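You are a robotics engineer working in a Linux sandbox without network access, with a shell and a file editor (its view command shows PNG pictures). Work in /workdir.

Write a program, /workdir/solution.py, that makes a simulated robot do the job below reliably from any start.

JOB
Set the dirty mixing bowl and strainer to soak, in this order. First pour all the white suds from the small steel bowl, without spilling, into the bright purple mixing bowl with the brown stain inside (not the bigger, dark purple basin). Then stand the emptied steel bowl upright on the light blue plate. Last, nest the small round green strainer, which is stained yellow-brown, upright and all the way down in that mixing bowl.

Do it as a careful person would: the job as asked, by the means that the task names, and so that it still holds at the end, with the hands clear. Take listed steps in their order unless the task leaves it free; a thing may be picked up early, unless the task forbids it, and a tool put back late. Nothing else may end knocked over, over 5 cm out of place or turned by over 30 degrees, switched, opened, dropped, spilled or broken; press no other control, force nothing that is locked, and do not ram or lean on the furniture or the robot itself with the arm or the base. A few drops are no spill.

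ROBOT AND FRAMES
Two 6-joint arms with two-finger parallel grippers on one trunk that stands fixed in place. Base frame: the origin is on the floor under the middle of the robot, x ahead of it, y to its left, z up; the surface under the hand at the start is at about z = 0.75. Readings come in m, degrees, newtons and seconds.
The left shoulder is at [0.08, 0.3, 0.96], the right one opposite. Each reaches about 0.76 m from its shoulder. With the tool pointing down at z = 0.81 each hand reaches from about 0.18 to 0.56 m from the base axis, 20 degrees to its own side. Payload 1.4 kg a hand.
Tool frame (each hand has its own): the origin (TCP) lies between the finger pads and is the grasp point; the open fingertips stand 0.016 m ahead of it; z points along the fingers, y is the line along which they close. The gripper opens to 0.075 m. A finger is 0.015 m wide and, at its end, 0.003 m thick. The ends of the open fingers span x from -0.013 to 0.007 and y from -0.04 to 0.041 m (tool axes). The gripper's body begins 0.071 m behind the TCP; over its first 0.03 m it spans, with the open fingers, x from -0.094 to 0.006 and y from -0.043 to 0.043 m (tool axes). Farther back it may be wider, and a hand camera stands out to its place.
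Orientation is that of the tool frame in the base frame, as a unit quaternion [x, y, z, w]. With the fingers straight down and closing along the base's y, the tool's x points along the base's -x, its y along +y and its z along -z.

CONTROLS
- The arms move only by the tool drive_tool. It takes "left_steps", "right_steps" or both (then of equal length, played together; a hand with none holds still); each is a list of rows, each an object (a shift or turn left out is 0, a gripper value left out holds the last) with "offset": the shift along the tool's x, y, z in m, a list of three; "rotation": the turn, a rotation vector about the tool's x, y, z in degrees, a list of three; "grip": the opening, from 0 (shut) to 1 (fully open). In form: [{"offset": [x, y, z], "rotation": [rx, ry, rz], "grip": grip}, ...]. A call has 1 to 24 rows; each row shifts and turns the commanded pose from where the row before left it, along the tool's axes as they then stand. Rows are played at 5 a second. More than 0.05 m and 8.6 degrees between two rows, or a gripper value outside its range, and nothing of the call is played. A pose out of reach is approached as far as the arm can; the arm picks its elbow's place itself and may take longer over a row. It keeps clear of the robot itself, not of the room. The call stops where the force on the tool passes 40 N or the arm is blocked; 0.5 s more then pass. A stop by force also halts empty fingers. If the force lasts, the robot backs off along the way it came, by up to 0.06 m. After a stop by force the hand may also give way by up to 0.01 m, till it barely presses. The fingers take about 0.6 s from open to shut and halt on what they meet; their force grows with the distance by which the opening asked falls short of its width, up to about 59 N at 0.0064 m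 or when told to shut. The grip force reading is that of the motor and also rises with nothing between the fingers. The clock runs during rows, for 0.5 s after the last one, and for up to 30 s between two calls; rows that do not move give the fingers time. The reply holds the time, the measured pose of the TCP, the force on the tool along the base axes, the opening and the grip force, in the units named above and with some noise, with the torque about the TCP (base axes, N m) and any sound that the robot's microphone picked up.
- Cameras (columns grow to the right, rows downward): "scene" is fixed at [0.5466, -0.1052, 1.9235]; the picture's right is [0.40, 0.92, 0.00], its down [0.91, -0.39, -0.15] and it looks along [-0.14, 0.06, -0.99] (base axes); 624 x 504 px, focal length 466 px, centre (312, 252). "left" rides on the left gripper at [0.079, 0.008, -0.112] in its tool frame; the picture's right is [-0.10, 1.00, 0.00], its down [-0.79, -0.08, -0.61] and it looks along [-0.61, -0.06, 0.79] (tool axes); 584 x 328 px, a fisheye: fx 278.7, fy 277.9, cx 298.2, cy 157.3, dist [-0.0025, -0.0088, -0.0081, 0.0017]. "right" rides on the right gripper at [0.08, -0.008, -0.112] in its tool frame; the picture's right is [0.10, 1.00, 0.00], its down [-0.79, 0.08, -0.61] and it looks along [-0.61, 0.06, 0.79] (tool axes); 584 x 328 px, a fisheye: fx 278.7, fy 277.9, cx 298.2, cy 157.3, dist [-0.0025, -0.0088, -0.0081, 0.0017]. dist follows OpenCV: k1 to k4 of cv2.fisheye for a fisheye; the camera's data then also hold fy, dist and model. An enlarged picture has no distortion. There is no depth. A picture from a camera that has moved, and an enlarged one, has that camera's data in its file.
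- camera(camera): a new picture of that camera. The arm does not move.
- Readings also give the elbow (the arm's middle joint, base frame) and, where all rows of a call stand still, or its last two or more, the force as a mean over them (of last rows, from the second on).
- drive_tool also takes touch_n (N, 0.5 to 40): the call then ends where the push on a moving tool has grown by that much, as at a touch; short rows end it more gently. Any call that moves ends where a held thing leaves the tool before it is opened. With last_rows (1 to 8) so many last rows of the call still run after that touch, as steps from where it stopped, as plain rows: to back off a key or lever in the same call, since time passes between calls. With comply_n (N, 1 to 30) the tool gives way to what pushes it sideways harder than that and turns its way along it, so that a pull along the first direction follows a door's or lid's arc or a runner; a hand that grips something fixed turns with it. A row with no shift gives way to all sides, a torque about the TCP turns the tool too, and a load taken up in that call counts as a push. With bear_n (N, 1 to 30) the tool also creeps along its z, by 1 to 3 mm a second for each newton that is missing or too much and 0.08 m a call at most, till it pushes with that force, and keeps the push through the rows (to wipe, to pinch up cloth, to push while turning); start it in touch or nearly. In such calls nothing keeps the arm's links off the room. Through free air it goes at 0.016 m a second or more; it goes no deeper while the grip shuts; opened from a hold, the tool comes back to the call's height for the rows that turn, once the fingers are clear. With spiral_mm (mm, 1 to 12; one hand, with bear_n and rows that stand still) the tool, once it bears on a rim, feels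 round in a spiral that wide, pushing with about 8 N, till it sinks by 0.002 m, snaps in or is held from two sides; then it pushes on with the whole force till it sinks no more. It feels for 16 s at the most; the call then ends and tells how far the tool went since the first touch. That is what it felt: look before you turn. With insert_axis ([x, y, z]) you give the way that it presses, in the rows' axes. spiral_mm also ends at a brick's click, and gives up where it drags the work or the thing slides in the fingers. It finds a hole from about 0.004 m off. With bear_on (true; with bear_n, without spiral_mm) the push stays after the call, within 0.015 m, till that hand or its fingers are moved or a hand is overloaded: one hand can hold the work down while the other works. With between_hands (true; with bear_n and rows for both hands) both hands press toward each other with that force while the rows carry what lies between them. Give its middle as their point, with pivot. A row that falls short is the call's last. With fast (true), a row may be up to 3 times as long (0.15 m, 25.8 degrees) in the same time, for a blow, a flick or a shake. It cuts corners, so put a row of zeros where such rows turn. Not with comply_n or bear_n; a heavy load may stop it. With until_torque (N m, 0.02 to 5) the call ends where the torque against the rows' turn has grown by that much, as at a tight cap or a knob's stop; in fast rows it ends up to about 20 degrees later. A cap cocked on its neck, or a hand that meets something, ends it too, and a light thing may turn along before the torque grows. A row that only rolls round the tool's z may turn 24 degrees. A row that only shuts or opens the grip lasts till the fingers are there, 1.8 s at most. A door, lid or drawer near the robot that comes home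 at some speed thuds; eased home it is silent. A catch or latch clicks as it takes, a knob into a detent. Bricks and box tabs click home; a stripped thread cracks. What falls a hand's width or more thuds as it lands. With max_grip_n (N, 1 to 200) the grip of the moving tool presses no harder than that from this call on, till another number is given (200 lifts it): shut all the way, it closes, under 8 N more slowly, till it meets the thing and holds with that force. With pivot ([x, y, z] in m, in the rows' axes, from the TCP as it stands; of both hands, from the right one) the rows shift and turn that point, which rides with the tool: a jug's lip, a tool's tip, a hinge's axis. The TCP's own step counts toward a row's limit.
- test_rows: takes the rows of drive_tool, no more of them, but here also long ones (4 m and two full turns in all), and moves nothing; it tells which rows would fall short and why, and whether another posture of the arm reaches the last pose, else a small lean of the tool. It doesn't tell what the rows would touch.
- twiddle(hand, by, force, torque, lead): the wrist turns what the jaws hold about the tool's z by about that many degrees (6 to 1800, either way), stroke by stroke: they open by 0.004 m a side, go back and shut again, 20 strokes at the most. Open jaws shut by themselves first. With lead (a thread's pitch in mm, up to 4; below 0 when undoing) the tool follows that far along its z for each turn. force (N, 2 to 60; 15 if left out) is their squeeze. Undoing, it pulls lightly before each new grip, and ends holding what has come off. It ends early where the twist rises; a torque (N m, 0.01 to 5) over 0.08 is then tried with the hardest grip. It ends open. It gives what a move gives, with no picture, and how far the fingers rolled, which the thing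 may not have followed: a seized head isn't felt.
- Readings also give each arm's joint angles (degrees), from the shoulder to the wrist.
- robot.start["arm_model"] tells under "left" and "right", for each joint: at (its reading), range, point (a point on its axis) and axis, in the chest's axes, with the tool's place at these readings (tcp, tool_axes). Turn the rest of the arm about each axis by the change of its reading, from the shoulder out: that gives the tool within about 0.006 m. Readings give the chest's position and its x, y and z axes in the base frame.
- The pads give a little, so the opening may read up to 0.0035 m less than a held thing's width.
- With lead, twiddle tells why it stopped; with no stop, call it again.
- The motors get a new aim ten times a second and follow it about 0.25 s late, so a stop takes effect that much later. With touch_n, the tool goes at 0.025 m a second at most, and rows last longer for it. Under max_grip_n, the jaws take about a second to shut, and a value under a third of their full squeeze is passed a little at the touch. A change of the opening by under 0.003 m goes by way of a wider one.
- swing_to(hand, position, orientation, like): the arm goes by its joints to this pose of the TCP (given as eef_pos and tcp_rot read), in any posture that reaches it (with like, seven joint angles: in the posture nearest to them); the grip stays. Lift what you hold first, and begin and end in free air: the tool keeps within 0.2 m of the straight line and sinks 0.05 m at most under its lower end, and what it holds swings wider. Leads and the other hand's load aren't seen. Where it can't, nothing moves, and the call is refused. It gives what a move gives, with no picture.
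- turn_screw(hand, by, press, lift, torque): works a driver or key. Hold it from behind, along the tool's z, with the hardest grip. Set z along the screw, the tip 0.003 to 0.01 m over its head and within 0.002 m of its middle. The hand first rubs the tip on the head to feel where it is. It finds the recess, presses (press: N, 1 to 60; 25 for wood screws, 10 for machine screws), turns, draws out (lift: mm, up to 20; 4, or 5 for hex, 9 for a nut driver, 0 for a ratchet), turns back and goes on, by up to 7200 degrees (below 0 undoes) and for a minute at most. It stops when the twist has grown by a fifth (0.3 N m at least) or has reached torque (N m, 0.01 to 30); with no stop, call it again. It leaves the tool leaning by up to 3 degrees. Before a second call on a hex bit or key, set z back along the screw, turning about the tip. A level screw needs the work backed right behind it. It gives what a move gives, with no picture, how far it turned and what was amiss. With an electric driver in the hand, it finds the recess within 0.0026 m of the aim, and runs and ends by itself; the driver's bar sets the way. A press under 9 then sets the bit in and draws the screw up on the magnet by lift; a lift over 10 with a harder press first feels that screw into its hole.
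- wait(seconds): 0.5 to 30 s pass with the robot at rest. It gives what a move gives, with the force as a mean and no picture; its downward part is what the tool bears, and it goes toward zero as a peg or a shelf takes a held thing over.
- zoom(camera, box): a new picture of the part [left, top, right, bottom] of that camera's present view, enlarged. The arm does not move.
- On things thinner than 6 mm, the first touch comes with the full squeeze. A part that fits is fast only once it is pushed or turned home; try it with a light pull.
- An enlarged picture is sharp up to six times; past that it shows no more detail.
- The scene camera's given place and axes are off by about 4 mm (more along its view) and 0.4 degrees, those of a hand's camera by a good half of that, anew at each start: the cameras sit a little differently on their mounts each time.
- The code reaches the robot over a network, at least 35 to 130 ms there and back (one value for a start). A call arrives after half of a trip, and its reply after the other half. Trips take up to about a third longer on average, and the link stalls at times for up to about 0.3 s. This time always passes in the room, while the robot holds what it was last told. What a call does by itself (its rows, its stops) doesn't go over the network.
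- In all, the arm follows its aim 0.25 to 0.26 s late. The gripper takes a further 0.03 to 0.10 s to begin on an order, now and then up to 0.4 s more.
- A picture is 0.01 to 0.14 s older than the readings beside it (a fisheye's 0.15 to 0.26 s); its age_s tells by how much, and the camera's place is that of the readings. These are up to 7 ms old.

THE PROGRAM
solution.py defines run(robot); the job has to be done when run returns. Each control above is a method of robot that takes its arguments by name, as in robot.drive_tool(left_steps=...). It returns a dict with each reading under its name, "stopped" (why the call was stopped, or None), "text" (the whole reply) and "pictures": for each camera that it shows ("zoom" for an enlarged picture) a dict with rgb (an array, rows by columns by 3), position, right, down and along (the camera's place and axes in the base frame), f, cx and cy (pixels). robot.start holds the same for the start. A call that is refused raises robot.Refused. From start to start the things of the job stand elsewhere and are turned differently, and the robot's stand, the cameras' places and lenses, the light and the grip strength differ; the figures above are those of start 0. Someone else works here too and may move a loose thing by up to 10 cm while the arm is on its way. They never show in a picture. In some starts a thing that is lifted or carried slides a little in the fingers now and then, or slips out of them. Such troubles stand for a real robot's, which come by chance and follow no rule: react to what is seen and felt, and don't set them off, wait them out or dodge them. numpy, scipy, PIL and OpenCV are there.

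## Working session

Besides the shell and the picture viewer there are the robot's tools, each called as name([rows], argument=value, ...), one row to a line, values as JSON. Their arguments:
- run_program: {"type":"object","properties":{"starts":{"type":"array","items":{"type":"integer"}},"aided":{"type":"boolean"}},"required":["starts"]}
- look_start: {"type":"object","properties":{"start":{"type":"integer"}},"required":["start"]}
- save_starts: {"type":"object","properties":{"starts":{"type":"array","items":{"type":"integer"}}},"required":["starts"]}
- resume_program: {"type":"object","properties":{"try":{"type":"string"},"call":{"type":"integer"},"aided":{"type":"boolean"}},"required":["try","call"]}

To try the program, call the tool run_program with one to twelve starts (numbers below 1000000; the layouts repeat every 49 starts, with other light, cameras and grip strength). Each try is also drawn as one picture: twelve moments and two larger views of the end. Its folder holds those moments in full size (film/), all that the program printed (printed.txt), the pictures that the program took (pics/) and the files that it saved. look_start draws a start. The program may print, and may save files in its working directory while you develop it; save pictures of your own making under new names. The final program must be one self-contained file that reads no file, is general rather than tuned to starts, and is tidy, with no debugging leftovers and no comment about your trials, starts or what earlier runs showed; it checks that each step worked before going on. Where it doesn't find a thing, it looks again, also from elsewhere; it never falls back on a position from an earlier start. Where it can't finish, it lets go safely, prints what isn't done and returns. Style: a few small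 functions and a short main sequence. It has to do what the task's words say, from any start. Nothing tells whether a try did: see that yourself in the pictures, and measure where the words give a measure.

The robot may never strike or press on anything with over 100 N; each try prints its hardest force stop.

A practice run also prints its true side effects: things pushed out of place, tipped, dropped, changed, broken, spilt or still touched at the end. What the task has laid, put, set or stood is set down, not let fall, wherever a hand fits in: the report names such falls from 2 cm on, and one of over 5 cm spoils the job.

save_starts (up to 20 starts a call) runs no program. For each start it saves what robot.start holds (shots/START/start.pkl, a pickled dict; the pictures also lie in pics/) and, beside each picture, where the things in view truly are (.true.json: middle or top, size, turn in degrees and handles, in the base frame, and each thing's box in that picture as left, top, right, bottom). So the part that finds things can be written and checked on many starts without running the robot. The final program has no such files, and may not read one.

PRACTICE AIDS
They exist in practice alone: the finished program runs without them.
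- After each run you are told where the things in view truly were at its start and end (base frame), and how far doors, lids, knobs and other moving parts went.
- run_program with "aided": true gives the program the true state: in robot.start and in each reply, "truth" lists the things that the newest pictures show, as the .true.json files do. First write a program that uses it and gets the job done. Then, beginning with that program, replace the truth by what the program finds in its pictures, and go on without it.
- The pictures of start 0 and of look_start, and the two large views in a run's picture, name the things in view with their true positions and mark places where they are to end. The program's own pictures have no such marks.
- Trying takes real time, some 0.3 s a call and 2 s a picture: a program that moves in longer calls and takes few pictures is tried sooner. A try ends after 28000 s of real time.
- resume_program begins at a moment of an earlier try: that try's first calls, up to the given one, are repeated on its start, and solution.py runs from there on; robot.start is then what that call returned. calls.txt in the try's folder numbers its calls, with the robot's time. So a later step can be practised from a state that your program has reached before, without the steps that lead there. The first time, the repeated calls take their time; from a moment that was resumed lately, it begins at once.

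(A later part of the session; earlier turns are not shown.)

```bash
cd /workdir && cut -c1-220 runs/016_start41/trace.txt | grep -v "search [mps][ilt][xar]" | sed -n 1,60p; echo; cut -c1-220 runs/012_start41/trace.txt | grep -v "search" | sed -n 5,40p
```

```text
  0    0.0     search steel bowl 0.68 [ 0.139 -0.471]
  2    3.4 rise l n=10 p=[0.282 0.377 0.923] q=[ 23 -36 148  29 -14  33] g=0.0752 F=2 lag=[2 1 3]/[0 0 0] 
  4    6.0 rise r n=10 p=[ 0.277 -0.377  0.921] q=[-24 -36 148  31  15 -34] g=0.0752 F=4 lag=[1 0 2]/[0 0 0] 
  6    8.3 pour_suds/survey/park/travel l n=8 p=[0.272 0.301 1.071] q=[  2 -57 133  43  -2   1] g=0.0752 F=3 lag=[-1 -1  2]/[0 0 0] 
  8   10.5 pour_suds/survey/park/travel r n=8 p=[ 0.27  -0.3    1.069] q=[ -1 -58 133  43   2  -1] g=0.0752 F=3 lag=[-1  0  3]/[0 0 0] 
  9   10.5     pour_suds/survey/search steel bowl 0.68 [ 0.139 -0.471]
 11   12.6 pour_suds/take/open r n=2 p=[ 0.27  -0.301  1.069] q=[ -1 -58 133  43   1   0] g=0.0448 F=3 lag=[-1  0  3]/[0 0 0] 
 12   16.5 pour_suds/take r n=17 p=[ 0.097 -0.524  0.853] q=[-95  11 126  57  33 -84] g=0.0448 F=3 lag=[ 1 -1  0]/[ 0 -1  0] steel=[0.136, -0.476, 0.774]/2 
 13   16.5     pour_suds/take/check_unmoved/search steel bowl 0.45 [ 0.139 -0.472]
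 14   16.5     #3 sight steel bowl 0.79 d=[-11. -18.  -2.] dn=[-1.  6.] n=[-1.  6.] tcp r=51 z=55
 14   16.5     calibrated right [ 4.5 -1.6  1.4] n=[0.1 0.2] dz=1
 15   19.7 pour_suds/take/pinch/move r n=7 p=[ 0.099 -0.536  0.816] q=[-95  14 132  43  35 -85] g=0.0448 F=1 lag=[ 1  1 -2]/[ 0 -1  0] 
 16   19.7     #4 sight steel bowl 0.70 d=[ 2. -3. -0.] dn=[ 0. -0.] n=[0. 0.] tcp r=57 z=16
 17   21.8 pour_suds/take/pinch/move r n=7 p=[ 0.121 -0.531  0.785] q=[-91  18 136  32  36 -80] g=0.0448 F=1 lag=[3 0 0]/[0 0 0] 
 18   21.8     #5 sight steel bowl 0.76 d=[ 4. -0. -1.] dn=[ 1. -1.] n=[ 1. -1.] tcp r=46 z=-14
 19   23.1 pour_suds/take/pinch/move r n=3 p=[ 0.128 -0.53   0.785] q=[-89  18 136  31  36 -78] g=0.0448 F=1 lag=[ 1 -1  0]/[0 0 0] 
 20   23.1     #6 sight steel bowl 0.79 d=[-1. -1.  0.] dn=[0. 0.] n=[ 1. -1.] tcp r=43 z=-15
 21   24.6 pour_suds/take/pinch/shut r n=2 p=[ 0.123 -0.532  0.785] q=[-89  18 135  33  35 -80] g=0.006 F=8 lag=[6 0 0]/[ 1 -1 -2] steel=[0.135, -0.476, 0.775]/3 
 23   26.9 pour_suds/take/rise r n=8 p=[ 0.123 -0.583  0.813] q=[-89  23 120  44  35 -79] g=0.0048 F=3 lag=[ 3 -1  6]/[ 0 -1 -1] steel=[0.14, -0.528, 0.801]/1 
 24   26.9     #7 check_hold steel bowl 0.63 d=[2. 1. 3.] dn=[2. 1.] n=[ 2. -3.] tcp r=44 z=-16
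 26   29.9 pour_suds/take/rise r n=11 p=[ 0.121 -0.584  0.907] q=[-90  13 108  65  35 -79] g=0.0048 F=3 lag=[3 0 7]/[ 0 -1 -1] steel=[0.137, -0.53, 0.895]/1 
 27   29.9     #8 check_hold steel bowl 0.63 d=[-0. -1. -1.] dn=[0. 1.] n=[ 3. -4.] tcp r=44 z=-15
 29   35.3 pour_suds/bring_to_pour r n=23 p=[ 0.323 -0.403  0.923] q=[-36   0 120  52  38 -62] g=0.0048 F=4 lag=[1 2 3]/[0 0 0] steel=[0.302, -0.361, 0.909]/5 
 30   35.3     #9 check_hold steel bowl 0.65 d=[-6.  4. -1.] dn=[-1. -2.] n=[-3. -0.] tcp r=50 z=-14
 31   35.3     #10 line_up steel bowl 0.50 d=[-14.  11.   0.] dn=[ 1. -1.] n=[-3. -1.] tcp r=18 z=-0
 33   38.3 pour_suds/bring_to_pour r n=6 p=[ 0.321 -0.42   0.92 ] q=[-38   6 114  59  36 -72] g=0.0048 F=0 lag=[-1  1 -2]/[1 0 0] steel=[0.298, -0.379, 0.908]/4 
 34   38.3     #11 check_hold steel bowl 0.63 d=[-1.  3. -0.] dn=[ 0. -0.] n=[-1. -0.] tcp r=51 z=-14
 36   44.7 pour_suds r n=24 p=[ 0.319 -0.392  0.951] q=[ -7 -14 127  45  -9 -48] g=0.0048 F=2 lag=[2 0 2]/[ 0 -1  0] steel=[0.293, -0.371, 0.918]/45 
 37   46.3 pour_suds r n=5 p=[ 0.318 -0.385  0.953] q=[ -2 -14 128  44 -15 -45] g=0.0048 F=3 lag=[ 2 -1  2]/[ 0 -1  0] steel=[0.293, -0.368, 0.918]/50 
 38   51.2 pour_suds r n=22 p=[ 0.304 -0.311  0.955] q=[ 34  20 119  73 -63  10] g=0.0044 F=4 lag=[3 0 3]/[-1  0  1] steel=[0.287, -0.324, 0.926]/99 
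 40   53.8     #13 check_hold steel bowl 0.72 d=[-4.  3. -3.] dn=[2. 1.] n=[ 3. 57.] tcp r=55 z=-10
 41   58.8 pour_suds r n=20 p=[ 0.321 -0.421  0.918] q=[-37   6 113  59  34 -71] g=0.0044 F=4 lag=[2 0 1]/[1 0 0] steel=[0.297, -0.381, 0.906]/4 
 42   58.8 ## white 0.7 stain 0.0
 45   64.6 stand_on_plate/set_down/travel r n=19 p=[ 0.478 -0.107  0.872] q=[ 29  27 100  29 -27  75] g=0.0044 F=1 lag=[3 3 1]/[ 0 -1  0] steel=[0.508, -0.083, 0.859]/3 
 46   64.6     #16 check_hold steel bowl 0.71 d=[ 1. -4.  1.] dn=[-0.  1.] n=[ 1. -1.] tcp r=55 z=-11
 47   64.6     #17 line_up steel bowl 0.63 d=[  1. -11.  -0.] dn=[0. 0.] n=[ 1. -1.] tcp r=11 z=0
 47   64.6     #16 sight plate 0.36 d=[-7.  1. -6.] dn=[ 0. -0.] n=[ 0. -0.] tcp r=11 z=98
 48   68.2 stand_on_plate/set_down/move r n=9 p=[ 0.481 -0.11   0.827] q=[ 30  32 103  23 -29  80] g=0.0044 F=2 lag=[ 2  1 -1]/[0 0 0] steel=[0.514, -0.09, 0.815]/2 
 49   69.4 stand_on_plate/set_down/move r n=3 p=[ 0.481 -0.112  0.826] q=[ 29  32 103  22 -29  80] g=0.0044 F=1 lag=[ 1  0 -3]/[0 0 0] steel=[0.514, -0.09, 0.814]/2 
 50   69.4     #18 check_hold steel bowl 0.72 d=[1. 0. 1.] dn=[-0.  0.] n=[ 1. -1.] tcp r=54 z=-11
 50   69.4     #18 sight plate 0.42 d=[-1. -1.  0.] dn=[-1.  0.] n=[-0. -0.] tcp r=3 z=54
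 51   71.2 stand_on_plate/set_down/move r n=5 p=[ 0.479 -0.113  0.807] q=[ 30  34 106  18 -29  80] g=0.0044 F=2 lag=[ 1  0 -4]/[0 0 0] steel=[0.512, -0.092, 0.795]/2 
 52   71.2     #19 check_hold steel bowl 0.72 d=[ 1. -1. -0.] dn=[-0. -0.] n=[0. 0.] tcp r=54 z=-11
 53   72.8 stand_on_plate/set_down/move r n=4 p=[ 0.48  -0.113  0.793] q=[ 30  36 107  15 -30  80] g=0.0044 F=2 lag=[ 1  0 -2]/[0 0 0] steel=[0.513, -0.092, 0.781]/1 
 54   72.8     #20 check_hold steel bowl 0.75 d=[-1.  0. -0.] dn=[1. 0.] n=[-1. -1.] tcp r=55 z=-11
 55   74.1 stand_on_plate/set_down/let_go/open r n=2 p=[ 0.481 -0.112  0.794] q=[ 30  36 107  14 -30  80] g=0.0248 F=2 lag=[ 0  0 -3]/[0 0 0] steel=[0.512, -0.092, 0.777]/0 
 56   76.5 stand_on_plate/set_down/let_go r n=9 p=[ 0.461 -0.103  0.827] q=[ 32  30 107  22 -31  83] g=0.0248 F=3 lag=[1 2 6]/[0 0 0] 
 58   78.5 stand_on_plate/set_down/rise r n=7 p=[ 0.46  -0.103  0.875] q=[ 32  25 102  33 -31  83] g=0.0248 F=3 lag=[2 2 8]/[ 0 -1  0] 
 60   82.3 rests_on/survey/park/travel r n=16 p=[ 0.269 -0.298  1.078] q=[  1 -58 132  43  -1   1] g=0.0248 F=2 lag=[-1  0 -4]/[0 1 0] 
 61   82.3     rests_on/survey/search steel bowl 0.87 [ 0.523 -0.087]
 62   82.3     rests_on/survey/search steel bowl 0.87 [ 0.523 -0.087]
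 64   85.3 nest_strainer/take/open r n=2 p=[ 0.268 -0.298  1.077] q=[  1 -59 132  43  -1   1] g=0.0448 F=2 lag=[ 0 -1 -3]/[0 0 0] 
 65   89.0 nest_strainer/take r n=16 p=[ 0.51  -0.482  0.909] q=[-30  40  69  50  22   4] g=0.0448 F=7 lag=[ 1 -1 -3]/[1 0 0] 
 66   89.0     nest_strainer/take/check_unmoved/search steel bowl 0.88 [ 0.523 -0.087]
 67   89.0     #24 sight strainer 0.69 d=[-5. -0. -3.] dn=[ 2. -2.] n=[ 2. -2.] tcp r=105 z=71
 67   89.0     calibrated right [ 2.6 -1.7  1.3] n=[ 0.7 -1. ] dz=-0
 68   92.4 nest_strainer/take/pinch/move r n=8 p=[ 0.519 -0.481  0.866] q=[-30  47  67  48  23   5] g=0.0448 F=6 lag=[ 1  1 -4]/[1 0 0] str=[0.585, -0.482, 0.792]/0 
 69   92.4     #25 sight strainer 0.08 d=[10. -0. 11.] dn=[-1. -2.] n=[-0. -3.] tcp r=103 z=21
 69   92.4 ## Mishap: the hand does not see the strainer where it should be
 70   93.6 back_off/open r n=2 p=[ 0.519 -0.481  0.866] q=[-30  47  67  48  23   5] g=0.0448 F=6 lag=[ 1  1 -4]/[1 0 0] 

 11   13.1 pour_suds/take/open r n=2 p=[ 0.27  -0.301  1.07 ] q=[ -2 -58 133  43   2  -1] g=0.0448 F=3 steel=[0.136, -0.476, 0.774]/2 
 12   17.1 pour_suds/take r n=17 p=[ 0.105 -0.532  0.859] q=[-91  14 120  63  31 -90] g=0.0448 F=3 
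 14   17.1     #3 sight steel bowl 0.77 d=[ -9. -17.  -4.] dn=[-2.  6.] n=[-2.  6.] tcp r=55 z=61
 15   20.5 pour_suds/take/pinch/move r n=8 p=[ 0.11  -0.543  0.819] q=[-91  17 126  49  34 -93] g=0.0448 F=2 
 16   20.5     #4 sight steel bowl 0.70 d=[-1.  1.  2.] dn=[ 1. -0.] n=[-2.  5.] tcp r=61 z=19
 17   22.6 pour_suds/take/pinch/move r n=7 p=[ 0.128 -0.536  0.791] q=[-88  20 131  39  34 -88] g=0.0448 F=1 
 18   22.6     #5 sight steel bowl 0.73 d=[4. 2. 0.] dn=[ 0. -1.] n=[-1.  5.] tcp r=51 z=-9
 19   24.0 pour_suds/take/pinch/move r n=3 p=[ 0.134 -0.531  0.788] q=[-86  20 132  38  34 -85] g=0.0448 F=3 
 20   25.1 pour_suds/take/pinch/move r n=3 p=[ 0.134 -0.53   0.789] q=[-86  20 132  38  34 -85] g=0.0448 F=2 
 21   26.3 pour_suds/take/pinch/move r n=3 p=[ 0.133 -0.533  0.79 ] q=[-86  20 131  39  34 -86] g=0.0448 F=2 
 22   26.3     #6 sight steel bowl 0.75 d=[-0.  0. -0.] dn=[ 0. -0.] n=[-1.  5.] tcp r=47 z=-9
 23   27.8 pour_suds/take/pinch/shut r n=2 p=[ 0.129 -0.534  0.792] q=[-86  20 131  40  33 -87] g=0.0032 F=2 steel=[0.137, -0.478, 0.775]/3 
 25   29.6 pour_suds/take/rise r n=6 p=[ 0.138 -0.553  0.819] q=[-85  18 124  46  33 -85] g=0.0032 F=4 steel=[0.146, -0.497, 0.801]/4 
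 26   29.6     #7 check_hold steel bowl 0.65 d=[-2.  2.  1.] dn=[2. 1.] n=[1. 4.] tcp r=49 z=-9
 28   32.6 pour_suds/take/rise r n=11 p=[ 0.139 -0.555  0.913] q=[-85   9 112  68  33 -84] g=0.0032 F=4 steel=[0.147, -0.5, 0.895]/3 
 29   32.6     #8 check_hold steel bowl 0.66 d=[-1. -0. -1.] dn=[-0.  0.] n=[1. 3.] tcp r=50 z=-8
 31   38.1 pour_suds r n=23 p=[ 0.345 -0.39   0.927] q=[-30  11 107  64  36 -69] g=0.0028 F=3 steel=[0.317, -0.352, 0.912]/2 
 32   38.1 pour_suds/check_hold camera steel=[0.317, -0.352, 0.911]/2
 32   38.1     #9 check_hold steel bowl 0.65 d=[ 1.  2. -0.] dn=[-1. -4.] n=[-5. -0.] tcp r=49 z=-9
 33   38.1     #10 line_up steel bowl 0.47 d=[-23.   8.  -0.] dn=[-1.  1.] n=[-5.  1.] tcp r=25 z=-0
 34   42.0 pour_suds r n=10 p=[ 0.342 -0.383  0.922] q=[-23   8 108  62  26 -64] g=0.0028 F=4 steel=[0.311, -0.35, 0.903]/10 
 36   48.2 pour_suds r n=23 p=[ 0.334 -0.356  0.954] q=[  4  -9 122  48 -16 -45] g=0.0028 F=2 steel=[0.305, -0.348, 0.916]/50 
 37   48.2     #12 check_hold steel bowl 0.69 d=[-5.  0. -1.] dn=[2. 0.] n=[-6. 42.] tcp r=54 z=-6
 38   53.6 pour_suds r n=23 p=[ 0.324 -0.281  0.964] q=[ 39  24 115  75 -68   7] g=0.0024 F=4 steel=[0.31, -0.308, 0.936]/104 
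 39   53.6     #13 check_hold steel bowl 0.70 d=[-0.  5. -2.] dn=[-0. -1.] n=[-9. 56.] tcp r=55 z=-4
 41   61.1 pour_suds r n=21 p=[ 0.347 -0.388  0.926] q=[-26  15 101  70  30 -74] g=0.0024 F=3 steel=[0.314, -0.357, 0.911]/5 
 42   61.1 ## white 0.6916666666666667 stain 0.0
 43   61.1 rests_on/survey camera steel=[0.315, -0.357, 0.911]/5
 45   67.9 stand_on_plate/set_down/travel r n=21 p=[ 0.48  -0.114  0.866] q=[ 28  29  96  35 -24  77] g=0.002 F=4 steel=[0.514, -0.093, 0.841]/6 
 46   67.9     #16 check_hold steel bowl 0.69 d=[ 4. -5. -1.] dn=[-1. -2.] n=[1. 2.] tcp r=51 z=-4
 47   67.9     #17 line_up steel bowl 0.58 d=[-1. 10. -1.] dn=[-1. -0.] n=[2. 2.] tcp r=10 z=1
 47   67.9     #16 sight plate 0.36 d=[1. 4. 8.] dn=[-1. -2.] n=[-1. -2.] tcp r=7 z=80
 48   71.5 stand_on_plate/set_down/move r n=7 p=[ 0.487 -0.101  0.838] q=[ 29  32  99  27 -26  86] g=0.002 F=1 steel=[0.526, -0.084, 0.816]/1 
 49   72.9 stand_on_plate/set_down/move r n=4 p=[ 0.482 -0.102  0.832] q=[ 29  32 100  26 -26  86] g=0.002 F=2 steel=[0.521, -0.085, 0.809]/2 
 50   72.9     #18 check_hold steel bowl 0.74 d=[ 2. -2.  0.] dn=[-1.  0.] n=[-1. -2.] tcp r=49 z=-6
 50   72.9     #18 sight plate 0.34 d=[-1.  0.  6.] dn=[-2. -3.] n=[-2. -3.] tcp r=5 z=52
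```

View /workdir/runs/016_start41/film.png

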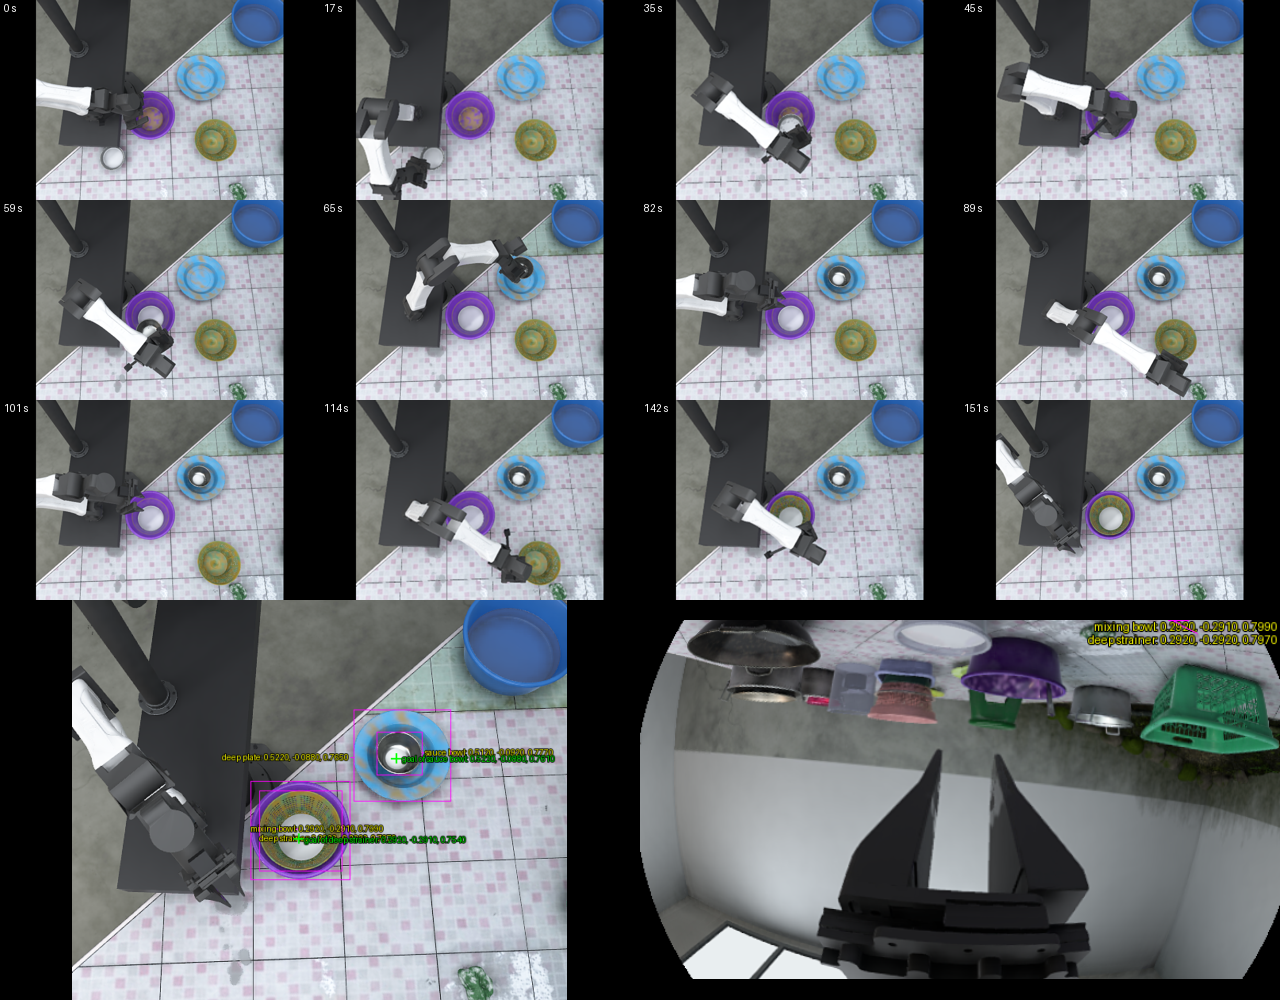

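```bash
cd /workdir && cat build.sh && wc -l src/*.py && cat src/a_geometry.py src/b_motion.py
```

```text
#!/bin/bash
cd /workdir; cat src/a_geometry.py src/b_motion.py src/c_vision.py src/d_plan.py src/e_job.py > core.py
if [ "$1" = clean ]; then cp core.py solution.py; else cat core.py exp/dbg.py > solution.py; fi
python3 -c "import ast;ast.parse(open('solution.py').read())" && wc -l core.py
  142 src/a_geometry.py
  148 src/b_motion.py
  111 src/c_vision.py
   91 src/d_plan.py
  331 src/e_job.py
  823 total
"""Pour the suds into the mixing bowl, stand the steel bowl on the plate, nest the strainer.

Poses are 4 x 4 matrices in the base frame, often stacked in arrays. A dish's frame lies in the
middle of its rim with z up; a "hold" is the pose of the tool in the frame of the dish it pinches.
"""
from collections import namedtuple
from functools import lru_cache

import cv2
import numpy as np
from scipy.optimize import least_squares
from scipy.spatial.transform import Rotation, Slerp

Dish = namedtuple("Dish", "name radius foot height lean")
STEEL = Dish("steel bowl", 0.052, 0.038, 0.047, 17)
MIXING = Dish("mixing bowl", 0.107, 0.058, 0.097, 24)
PLATE = Dish("plate", 0.116, 0.068, 0.031, 55)
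STRAINER = Dish("strainer", 0.088, 0.053, 0.084, 22)

COUNTER = 0.75
OPENING = 0.045
SIDE = {"left": 1, "right": -1}
X, Y, Z = range(3)
RING = np.array([(np.cos(a), np.sin(a), 0) for a in np.radians(np.arange(0, 360, 6))])
inv = np.linalg.inv


# ---------------------------------------------------------------- the arm's geometry

UPPER_ARM, FOREARM, FOREARM_CRANK = 0.264, 0.2522, 13.76
HOME = np.array([0, 27, 93, 60, 0, 0])  # the posture in which the fingertips' place reads true
JOINT_LOW = np.array([-140, -88, 14, -88, -80, -118])
JOINT_HIGH = np.array([140, 118, 175, 88, 80, 118])
BEAM_MIDDLE, BEAM_HALF = np.array([0.06, 0, 0.86]), np.array([0.12, 0.42, 0.035])


def shift(x=0.0, y=0.0, z=0.0):
    offset = np.stack(np.broadcast_arrays(x, y, z), -1)
    pose = np.tile(np.eye(4), offset.shape[:-1] + (1, 1))
    pose[..., :3, 3] = offset
    return pose


def turn(axis, degrees):
    angle, i, j = np.radians(degrees), (axis + 1) % 3, (axis + 2) % 3
    pose = np.tile(np.eye(4), np.shape(angle) + (1, 1))
    pose[..., i, i] = pose[..., j, j] = np.cos(angle)
    pose[..., j, i], pose[..., i, j] = np.sin(angle), -np.sin(angle)
    return pose


def carried(pose, points):
    """The points (n x 3), given in the frames `pose`, in the outer frame."""
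    return points @ np.swapaxes(pose[..., :3, :3], -1, -2) + pose[..., None, :3, 3]


def hand_balls(gap):
    """Balls (x, y, z, radius in the tool frame) that cover the fingers, gripper and camera."""
    finger = [(0, .002, .011, .006), (-.006, .005, -.004, .009), (-.008, .008, -.024, .013),
              (-.035, .008, -.038, .012), (-.002, .016, -.045, .014), (0, .026, -.061, .014),
              (-.035, .026, -.062, .014), (-.07, .026, -.063, .014)]
    body = [(x, y, -.085, .024) for x in (-.015, -.075) for y in (-.03, .03)]
    body += [(-.044, 0, -.12, .036), (-.044, 0, -.17, .048), (.04, 0, -.122, .012), (.087, 0, -.122, .025)]
    return np.array([(x, s * (y + gap / 2), z, r) for s in (1, -1) for x, y, z, r in finger] + body)


def dish_balls(dish):
    """Points on the rim, the wall and the foot of a dish, as balls in its frame."""
    return np.array([(r * x, r * y, z, 0) for x, y, _ in RING[::5]
                     for r, z in ((dish.radius, 0), ((dish.radius + dish.foot) / 2, -dish.height / 2),
                                  (dish.foot, -dish.height))])


def clearance(pose, balls, dishes, counter=True):
    """Least distance of the balls, riding on the poses, from the beam, dishes and counter."""
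    points = carried(pose, balls[:, :3])
    outside = np.abs(points - BEAM_MIDDLE) - BEAM_HALF
    distance = np.linalg.norm(np.maximum(outside, 0), axis=-1) + np.minimum(outside.max(-1), 0)
    height = points[..., 2] - COUNTER
    if counter:
        distance = np.minimum(distance, height)
    for dish, place in dishes.items():
        out = np.hypot(points[..., 0] - place[0], points[..., 1] - place[1]) - dish.foot
        flare = dish.radius - dish.foot
        along = np.clip((out * flare + height * dish.height) / (flare**2 + dish.height**2), 0, 1)
        distance = np.minimum(distance, np.hypot(out - along * flare, height - along * dish.height))
    return (distance - balls[:, 3]).min(-1)


class Linkage:
    """An arm's joints, of which the wrist's three may truly be some degrees off their readings."""

    def __init__(self, hand, wrist_errors=(0, 0, 0)):
        self.hand, self.errors = hand, np.r_[0, 0, 0, wrist_errors]
        self.shoulder = shift(0.06, 0.3 * SIDE[hand], 0.96)
        self.wrist_to_tool = shift(0.1663, 0, -0.044) @ turn(Y, 90)
        self.shoulder[:3, 3] += (self.tool_pose(HOME - self.errors) - self.tool_pose(HOME))[:3, 3]

    def tool_pose(self, joints):
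        swivel, lift, elbow, pitch, yaw, roll = np.moveaxis(joints + self.errors, -1, 0)
        return (self.shoulder @ turn(Z, swivel) @ shift(0.02) @ turn(Y, lift) @ shift(z=UPPER_ARM)
                @ turn(Y, elbow - 90) @ shift(0.245, 0, 0.06) @ turn(Y, pitch) @ shift(0.074)
                @ turn(Z, yaw) @ turn(X, roll) @ self.wrist_to_tool)

    def joints_for(self, pose):
        """Joint readings for tool poses, and how many metres of reach are to spare."""
        wrist = inv(self.shoulder) @ pose @ inv(self.wrist_to_tool)
        swivel = np.degrees(np.arctan2(wrist[..., 1, 3], wrist[..., 0, 3]))
        wrist = turn(Z, -swivel) @ wrist
        slope = np.arctan2(-wrist[..., 2, 0], wrist[..., 0, 0])
        yaw = np.arcsin(np.clip(wrist[..., 1, 0], -1, 1))
        roll = np.arctan2(-wrist[..., 1, 2], wrist[..., 1, 1])
        out = wrist[..., 0, 3] - 0.02 - 0.074 * np.cos(slope)
        up = wrist[..., 2, 3] + 0.074 * np.sin(slope)
        span = np.hypot(out, up)
        bend = np.arccos(np.clip((span**2 - UPPER_ARM**2 - FOREARM**2) / (2 * UPPER_ARM * FOREARM), -1, 1))
        lift = np.arctan2(out, up) - np.arctan2(FOREARM * np.sin(bend), UPPER_ARM + FOREARM * np.cos(bend))
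        lift, elbow = np.degrees(lift), np.degrees(bend) + FOREARM_CRANK
        pitch = np.degrees(slope) - lift - elbow + 90
        joints = np.stack([swivel, lift, elbow, pitch, np.degrees(yaw), np.degrees(roll)], -1)
        return joints - self.errors, UPPER_ARM + FOREARM - span

    def same_joints(self, other, pose):
        """This linkage's tool poses at the joint readings that give the other one these poses."""
        joints = other.joints_for(pose)[0]
        return self.tool_pose(joints) @ inv(other.tool_pose(joints)) @ pose

    def arm_room(self, pose, reach=0.02):
        """How far poses are from the arm's limits and from itself: 0 at a limit, 1 with ample room."""
        joints, spare = self.joints_for(pose)
        to_limit = np.minimum(joints - JOINT_LOW, JOINT_HIGH - joints).min(-1)
        upper_arm = self.shoulder @ turn(Z, joints[..., 0]) @ shift(0.02) @ turn(Y, joints[..., 1])
        balls = hand_balls(OPENING)[[0, 7, 8, 15, -1]]
        points = carried(inv(upper_arm) @ pose, balls[:, :3])
        points[..., 2] -= np.clip(points[..., 2], 0, UPPER_ARM)
        to_upper_arm = (np.linalg.norm(points, axis=-1) - balls[:, 3]).min(-1) - 0.045
        return np.minimum.reduce([np.where(spare > 0, to_limit / 12, 0), spare / reach, to_upper_arm / 0.02])

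    def room(self, pose, dishes, reach=0.02):
        """Like arm_room, but the hand behind its fingertips must also keep clear of things."""
        balls = hand_balls(OPENING)
        return np.minimum(self.arm_room(pose, reach), clearance(pose, balls[balls[:, 2] < -0.03], dishes) / 0.022)


# ---------------------------------------------------------------- moving the arms

class Mishap(Exception):
    """A step did not go as it should."""


def apart(a, b):
    """Distance (m) and angle (degrees) between poses."""
    step = inv(a) @ b
    cosine = (np.trace(step[..., :3, :3], axis1=-2, axis2=-1) - 1) / 2
    return np.linalg.norm(step[..., :3, 3], axis=-1), np.degrees(np.arccos(np.clip(cosine, -1, 1)))


def paced(path, speed, spin):
    """Poses, one for each row, that ease along a path at up to `speed` m/s or `spin` degrees/s."""
    length, angle = apart(path[:-1], path[1:])
    effort = np.r_[0, np.cumsum(5 * np.maximum(length / speed, angle / spin) + 1e-6)]
    time = np.linspace(0, 1, int(1.4 * effort[-1]) + 3)
    eased = np.clip(time - 0.4 * np.sin(2 * np.pi * time) / (2 * np.pi), 0, 1) * effort[-1]
    poses = shift(*(np.interp(eased, effort, path[:, axis, 3]) for axis in range(3)))
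    poses[:, :3, :3] = Slerp(effort, Rotation.from_matrix(path[:, :3, :3]))(eased).as_matrix()
    return poses


def levelled(poses, hold):
    """The tool poses, turned just enough to keep the held dish upright."""
    up = (poses @ inv(hold))[..., :3, 2].reshape(-1, 3)
    righting = Rotation.from_quat(np.c_[up[:, 1], -up[:, 0], 0 * up[:, 0], 1 + up[:, 2]]).as_matrix()
    poses = poses.copy()
    poses[..., :3, :3] = righting.reshape(poses.shape[:-2] + (3, 3)) @ poses[..., :3, :3]
    return poses


class Arm:
    """One arm, with the dish that it holds and how."""

    def __init__(self, robot, hand):
        self.robot, self.hand = robot, hand
        self.nominal = self.linkage = Linkage(hand)
        self.dish, self.hold, self.sightings = None, None, []
        self.read(robot.start)

    def read(self, reply):
        self.reading = shift(*reply[f"{self.hand}_eef_pos"])
        self.reading[:3, :3] = Rotation.from_quat(reply[f"{self.hand}_tcp_rot"]).as_matrix()
        self.pose = self.linkage.same_joints(self.nominal, self.reading)
        self.gap = reply[f"{self.hand}_finger_gap"]

    def calibrate(self, seen, known):
        """Learn the wrist's errors from a dish of known tilt and height; return its pose as now seen."""
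        from_hand = inv(self.pose) @ seen
        self.sightings.append((self.reading, from_hand, known))
        readings, all_from_hand, all_known = map(np.array, zip(*self.sightings))

        def misfit(errors):
            off = Linkage(self.hand, errors).same_joints(self.nominal, readings) @ all_from_hand - all_known
            return np.r_[errors / 5, np.degrees(off[:, :2, 2]).ravel(), off[:, 2, 3] / 0.004]

        self.linkage = Linkage(self.hand, least_squares(misfit, np.zeros(3), loss="soft_l1").x)
        self.pose = self.linkage.same_joints(self.nominal, self.reading)
        return self.pose @ from_hand

    def rows_through(self, poses):
        readings = self.nominal.same_joints(self.linkage, poses)
        return [{"offset": step[:3, 3].tolist(),
                 "rotation": Rotation.from_matrix(step[:3, :3]).as_rotvec(degrees=True).tolist()}
                for step in inv(readings[:-1]) @ readings[1:]]

    def dish_pose(self):
        return self.pose @ inv(self.hold)

    def drive(self, rows):
        reply = self.robot.drive_tool(**{f"{self.hand}_steps": rows})
        self.read(reply)
        if self.dish and self.gap < 0.0007:
            name, self.dish = self.dish.name, None
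            raise Mishap(f"the {name} is not in the {self.hand} hand")
        if reply["stopped"]:
            raise Mishap(f"the {self.hand} arm was stopped: {reply['stopped']}")

    def open(self, gap):
        self.dish = None
        self.drive([{"grip": min(gap / 0.075, 1)}, {}])

    def shut(self, dish, hold):
        self.dish, self.hold = dish, hold
        self.drive([{"grip": 0}, {}])

    def follow(self, path, speed=0.2, spin=40):
        poses = paced(np.array([self.pose, *path]), speed, spin)
        for first in range(0, len(poses) - 1, 23):
            part = poses[first:first + 24]
            self.drive(self.rows_through(part) + [{}])
            distance, angle = apart(self.pose, part[-1])
            if distance > 0.04 or angle > 15:
                raise Mishap(f"the {self.hand} arm fell short of its way")

    def move(self, goal, speed=0.06, tries=3):
        """Go straight to a pose, and make up for what the soft joints fall short."""
        for _ in range(tries):
            self.follow([goal], speed)
            distance, angle = apart(self.pose, goal)
            if distance < 0.0025 and angle < 2:
                break

    def reaches(self, path):
        poses = np.array([self.pose, *path])
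        poses = poses[np.linspace(0, len(path), min(len(poses), 25)).round().astype(int)]
        reply = self.robot.test_rows(**{f"{self.hand}_steps": self.rows_through(poses)})
        return "fall short" not in reply["text"]

    def follow_one_of(self, paths, *pace):
        """Follow the first of the paths that the robot allows."""
        self.follow(next((path for path in paths if self.reaches(path)), paths[0]), *pace)

    def room_along(self, paths, dishes, counter=True):
        """How much room the arm, the hand and its load have at each pose of the paths."""
        balls = hand_balls(self.gap)
        if self.dish:
            load = dish_balls(self.dish)
            balls = np.vstack([balls, np.c_[carried(inv(self.hold), load[:, :3]), load[:, 3]]])
        return np.minimum(self.linkage.arm_room(paths), clearance(paths, balls, dishes, counter) / 0.025)

    def routes(self, goal, dishes, level=False):
        """Paths by the joints to a pose, more or less arched to clear the dishes: the roomiest first."""
        start, end = self.linkage.joints_for(np.array([self.pose, goal]))[0]
        part = np.linspace(0, 1, 41)[:, None]
        arch = np.sin(np.pi * part) ** 0.7 * [0, -1, 0, 0, 0, 0]
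        paths = self.linkage.tool_pose([start + part * (end - start) + k * arch for k in (0, 4, 8, 14, 22, 32)])
        if level:
            paths[:, :-1] = levelled(paths[:, :-1], self.hold)
        free = self.room_along(paths, dishes)
        score = np.minimum(free[:, 2:-2], 1).min(-1) + np.minimum(free, 1.5).mean(-1) - 0.02 * np.arange(6)
        return paths[np.argsort(-score)]

    def travel(self, goal, dishes):
        self.follow_one_of(self.routes(goal, dishes))

    def rise(self, height, dishes):
        """Go up, leaning away from whatever is in the way."""
        leans = np.array([(0, 0)] + [(r * x, r * y) for r in (0.3, 0.6, 1.5) for x, y, _ in RING[::5]])
        steps = height * np.array([0.3, 0.65, 1])
        paths = shift(leans[:, :1] * steps, leans[:, 1:] * steps, steps) @ self.pose
        free = np.minimum(self.room_along(paths, dishes, counter=False), 1)
        score = free.mean(-1) + free.min(-1) - 0.2 * np.hypot(*leans.T)
        self.follow_one_of(paths[np.argsort(-score)], 0.08)
```

```bash
cd /workdir && cat src/c_vision.py src/d_plan.py
```

```text
# ---------------------------------------------------------------- seeing the dishes

HUES = {MIXING: (271, 24, 0.38), PLATE: (199, 12, 0.2), STRAINER: (85, 62, 0.2)}


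def ramp(value, low, high):
    return np.clip((value - low) / (high - low), 0, 1)


def blurred(image, sigma):
    return cv2.GaussianBlur(image, (0, 0), sigma)


def slopes(image):
    return [cv2.Sobel(image, cv2.CV_32F, *order, scale=1 / 8) for order in ((1, 0), (0, 1))]


class View:
    """One picture, white-balanced on the counter, in which rims of known size are sought."""

    def __init__(self, picture, correction=np.eye(4)):
        self.camera, self.close_up = picture, picture.get("model") == "fisheye"
        self.place = shift(*picture["position"])
        self.place[:3, :3] = np.transpose([picture["right"], picture["down"], picture["along"]])
        self.place = correction @ self.place
        rgb = picture["rgb"].astype(np.float32) / 255
        value = rgb.max(-1)
        pale = (rgb.min(-1) > 0.7 * value) & (value >= np.percentile(value, 55))
        rgb = blurred(rgb / (np.median(rgb[pale], 0) if pale.any() else 1), 0.7)
        self.hue, self.saturation, self.value = cv2.split(cv2.cvtColor(rgb, cv2.COLOR_RGB2HSV))
        dx, dy = slopes(np.log(rgb + 0.1))
        energy = (dx * dx + dy * dy).mean(-1) + 0.035**2
        self.lines = np.dstack([(dx * dx - dy * dy).mean(-1), 2 * (dx * dy).mean(-1)]) / energy[..., None]

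    @lru_cache(4)
    def colour(self, dish):
        """How much each pixel looks like the dish's plastic, with stains and holes closed."""
        hue, width, saturation = HUES[dish]
        mask = (ramp(width - np.abs(self.hue - hue), 0, 5) * ramp(self.value, 0.1, 0.2)
                * ramp(self.saturation, saturation - 0.08, saturation + 0.08))
        patch = cv2.getStructuringElement(cv2.MORPH_ELLIPSE, (25, 25) if self.close_up else (15, 15))
        return cv2.morphologyEx(mask, cv2.MORPH_CLOSE, patch)

    def pixels(self, points):
        camera = self.camera
        x, y, z = np.moveaxis((points - self.place[:3, 3]) @ self.place[:3, :3], -1, 0)
        scale = 1 / np.maximum(z, 1e-3)
        if self.close_up:
            off_axis = np.hypot(x, y) + 1e-9
            angle = np.minimum(np.arctan2(off_axis, z), 1.5)
            scale = angle * np.polyval([*camera["dist"][::-1], 1], angle**2) / off_axis
        return camera["cx"] + camera["f"] * scale * x, camera["cy"] + camera.get("fy", camera["f"]) * scale * y

    def sample(self, image, u, v):
        """The image's values at the pixels, 0 outside of it."""
        padded = cv2.copyMakeBorder(image, 1, 1, 1, 1, cv2.BORDER_CONSTANT)
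        return padded[np.clip(v + 1, 0, image.shape[0] + 1).astype(int),
                      np.clip(u + 1, 0, image.shape[1] + 1).astype(int)]

    def rim_match(self, dish, poses, blur, ring=RING):
        """For each pose of a dish, from 0 to about 1, how well the picture shows its rim there."""
        u, v = self.pixels(carried(poses, ring * (dish.radius - 0.0015)))
        nx, ny = np.roll(v, 1, -1) - np.roll(v, -1, -1), np.roll(u, -1, -1) - np.roll(u, 1, -1)
        outward = np.sign((nx * u + ny * v).sum(-1, keepdims=True)) / (np.hypot(nx, ny) + 1e-9)
        nx, ny = nx * outward, ny * outward
        line = self.sample(blurred(self.lines, blur), u, v) * np.sqrt(1 + (blur / 2.2)**2)
        match = line[..., 0] * (nx * nx - ny * ny) + line[..., 1] * 2 * nx * ny
        if dish in HUES:
            u, v = self.pixels(carried(poses, ring * dish.radius))
            step = self.sample(np.dstack(slopes(blurred(self.colour(dish), blur))), u, v)
            match = 0.3 * match - 0.7 * 2.5 * np.hypot(blur, 0.8) * (step[..., 0] * nx + step[..., 1] * ny)
        sight = self.place[:3, 3] - poses[:, :3, 3]
        openness = (sight * poses[:, :3, 2]).sum(-1) / np.linalg.norm(sight, axis=-1)
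        return match.mean(-1) * ramp(openness, -0.05, 0.1)

    def fit(self, dish, guess, pivot, spread):
        """Best pose near a guess, and its match. `spread`: likely shifts (m) and tilts (degrees)."""
        random = np.random.default_rng(0)
        pivot = shift(*carried(inv(guess), pivot[None])[0])

        def posed(errors):
            x, y, z, roll, pitch = (errors * spread).T
            return guess @ pivot @ shift(x, y, z) @ turn(X, roll) @ turn(Y, pitch) @ inv(pivot)

        errors = random.normal(size=(5000, 5)) * 1.2
        for blur, keep in ((6, 60), (4, 40), (3, 30), (2, 20), (1.5, 15), (1.5, 10), (1.5, 6), (1.5, 1)):
            match = self.rim_match(dish, posed(errors), blur)
            best = np.argsort(0.006 * (errors**2).sum(1) - match)[:keep]
            errors, match = errors[best], match[best]
            if keep > 1:
                parents = errors[random.integers(keep, size=(3, 1200))]
                noise = random.normal(size=(1200, 5)) * random.random((1200, 1)) * 0.07 * blur
                mix = (parents[1] - parents[2]) * random.random((1200, 1)) * (random.random((1200, 1)) < 0.6)
                errors = np.vstack([errors, parents[0] + mix + noise])
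        return posed(errors)[0], match[0]

    def search(self, dish, spots):
        """The pose of a dish that stands on the counter near one of the spots, and its match."""
        poses = shift(*spots.T, COUNTER + dish.height)
        match = self.rim_match(dish, poses, 5 if self.close_up else 2, RING[::3])
        best = np.argsort(-match)[:400]
        poses, match = poses[best], match[best]
        if dish is STEEL:
            def around(image, radius):
                return self.sample(image, *self.pixels(carried(poses, RING * radius))).mean(-1)
            match -= around(self.colour(MIXING) + self.colour(STRAINER), 0.065)
            match -= around(ramp(self.saturation, 0.2, 0.4), 0.035) + around(ramp(self.value, 0.45, 0.25), 0.015) / 2
        guess = poses[np.argmax(match)]
        return self.fit(dish, guess, guess[:3, 3], np.array([0.005, 0.005, 0.001, 0.5, 0.5]))


# ---------------------------------------------------------------- choosing holds and poses

YAWS = turn(Z, np.arange(0, 360, 10))
PINCH_DEPTH = {STEEL: 0.015, STRAINER: 0.005}
PINCH_SLANTS = {STEEL: (32, 22, 38), STRAINER: (15, 0, 30)}
POUR_TILTS = np.linspace(0, 100, 21)
HAND_OVER = shift(0.45, 0, 0.97)
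AMPLE = 0.8


def without(dishes, *left_out):
    return {dish: place for dish, place in dishes.items() if dish not in left_out}


def standing(dish, place):
    return shift(place[0], place[1], COUNTER + dish.height)


def merit(score):
    """A room score, where room beyond what is ample counts for little."""
    return np.minimum(score, AMPLE) + 0.06 * np.minimum(score, 3)


def holds_for(dish, arm):
    """Ways to pinch a dish's wall, with the fingers slanted along it, and a penalty for each."""
    wall = shift(dish.radius - 0.002) @ turn(Y, 180 + dish.lean) @ shift(z=PINCH_DEPTH[dish])
    holds = [wall @ turn(Z, 90 * side * SIDE[arm.hand]) @ turn(Y, -slant)
             for side in (1, -1) for slant in PINCH_SLANTS[dish]]
    crosswise = 0.25 if dish is STEEL else 0
    return np.array(holds), np.array([0, 0.08, 0.12] * 2) + np.repeat([0, crosswise], 3)


def seat(dish, base):
    """Where a dish rests, in the frame of the one that it goes on or into."""
    return shift(z=0.004 + dish.height - base.height)


def placings(arm, target, holds, others, hover):
    """Tool poses (holds x yaws) that bring a dish down to a target from `hover` above, and their merits."""
    poses = target @ YAWS @ holds[:, None]
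    steps = np.array([poses, poses @ shift(z=-0.05), shift(z=hover) @ poses])
    return poses, merit(arm.linkage.room(steps, others).min(0)) + 0.03 * np.minimum(arm.linkage.arm_room(poses), 3)


def placings_on(arm, dish, base, holds, dishes):
    target = standing(base, dishes[base]) @ seat(dish, base)
    return placings(arm, target, holds, without(dishes, dish, base), base.height + 0.03)


def pours(arm, holds, dishes, tilts):
    """Paths (ways x tilts) that tip the steel bowl about its lip, and their merits (holds x ways)."""
    lips = np.array([180, 150, 210, 120, 240])
    height = MIXING.height + np.interp(tilts, [0, 25, 60, 90], [0.078, 0.06, 0.03, 0.022])
    tipping = shift(-0.008, 0, COUNTER + height) @ turn(Y, tilts) @ shift(-STEEL.radius)
    paths = shift(*dishes[MIXING]) @ YAWS[:, None, None] @ tipping @ turn(Z, lips)[:, None]
    score = arm.linkage.room(paths @ holds[:, None, None, None], without(dishes, STEEL), reach=0.035).min(-1)
    return paths.reshape(-1, len(tilts), 4, 4), (merit(score) - 0.001 * np.abs(lips - 180)).reshape(len(holds), -1)


def grasps(arms, dish, dishes, purpose, tips):
    """The best ways to take a standing dish for a purpose: arm, hold, and tool pose in the dish's frame.

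    To reach farther, the hand may come in flatter than the wall, by `tips` degrees: shutting then
    tips the dish up. The dish's place is only roughly known as yet, so this takes spare room.
    """
    options = []
    for arm in arms:
        holds, penalty = holds_for(dish, arm)
        flatter = shift(dish.radius) @ turn(Y, tips) @ shift(-dish.radius)
        grasp = YAWS[:, None] @ flatter @ holds[:, None, None] @ shift(z=0.0001 * tips)
        steps = standing(dish, dishes[dish]) @ np.array([grasp, grasp @ shift(z=-0.06)])
        free = arm.linkage.room(steps, without(dishes, dish)).min(0)
        if free.max() > 0:
            now, later = merit(free - 0.4) - 0.006 * tips, purpose(arm, holds)[:, None, None]
            score = np.minimum(now, later) + 0.3 * (now + later) - penalty[:, None, None]
            options += [(score[i], arm, holds[i[0]], grasp[i]) for i in zip(*np.nonzero((free > 0) & (later > 0)))]
    return [option[1:] for option in sorted(options, key=lambda option: -option[0])[:40]]


def meeting(giver, taker, dishes):
    """The steel bowl's pose between the hands, and the taker's hold on the opposite wall."""
    holds, penalty = holds_for(STEEL, taker)
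    bowls = HAND_OVER @ YAWS
    free = np.minimum(giver.linkage.arm_room(bowls @ giver.hold),
                      taker.linkage.arm_room(bowls @ turn(Z, 180) @ holds[:, None]))
    later = placings_on(taker, STEEL, PLATE, holds, dishes)[1].max(-1)
    score = np.minimum(merit(free), later[:, None]) + 0.05 * free - penalty[:, None]
    which, yaw = np.unravel_index(np.argmax(score), score.shape)
    return bowls[yaw], holds[which]
```

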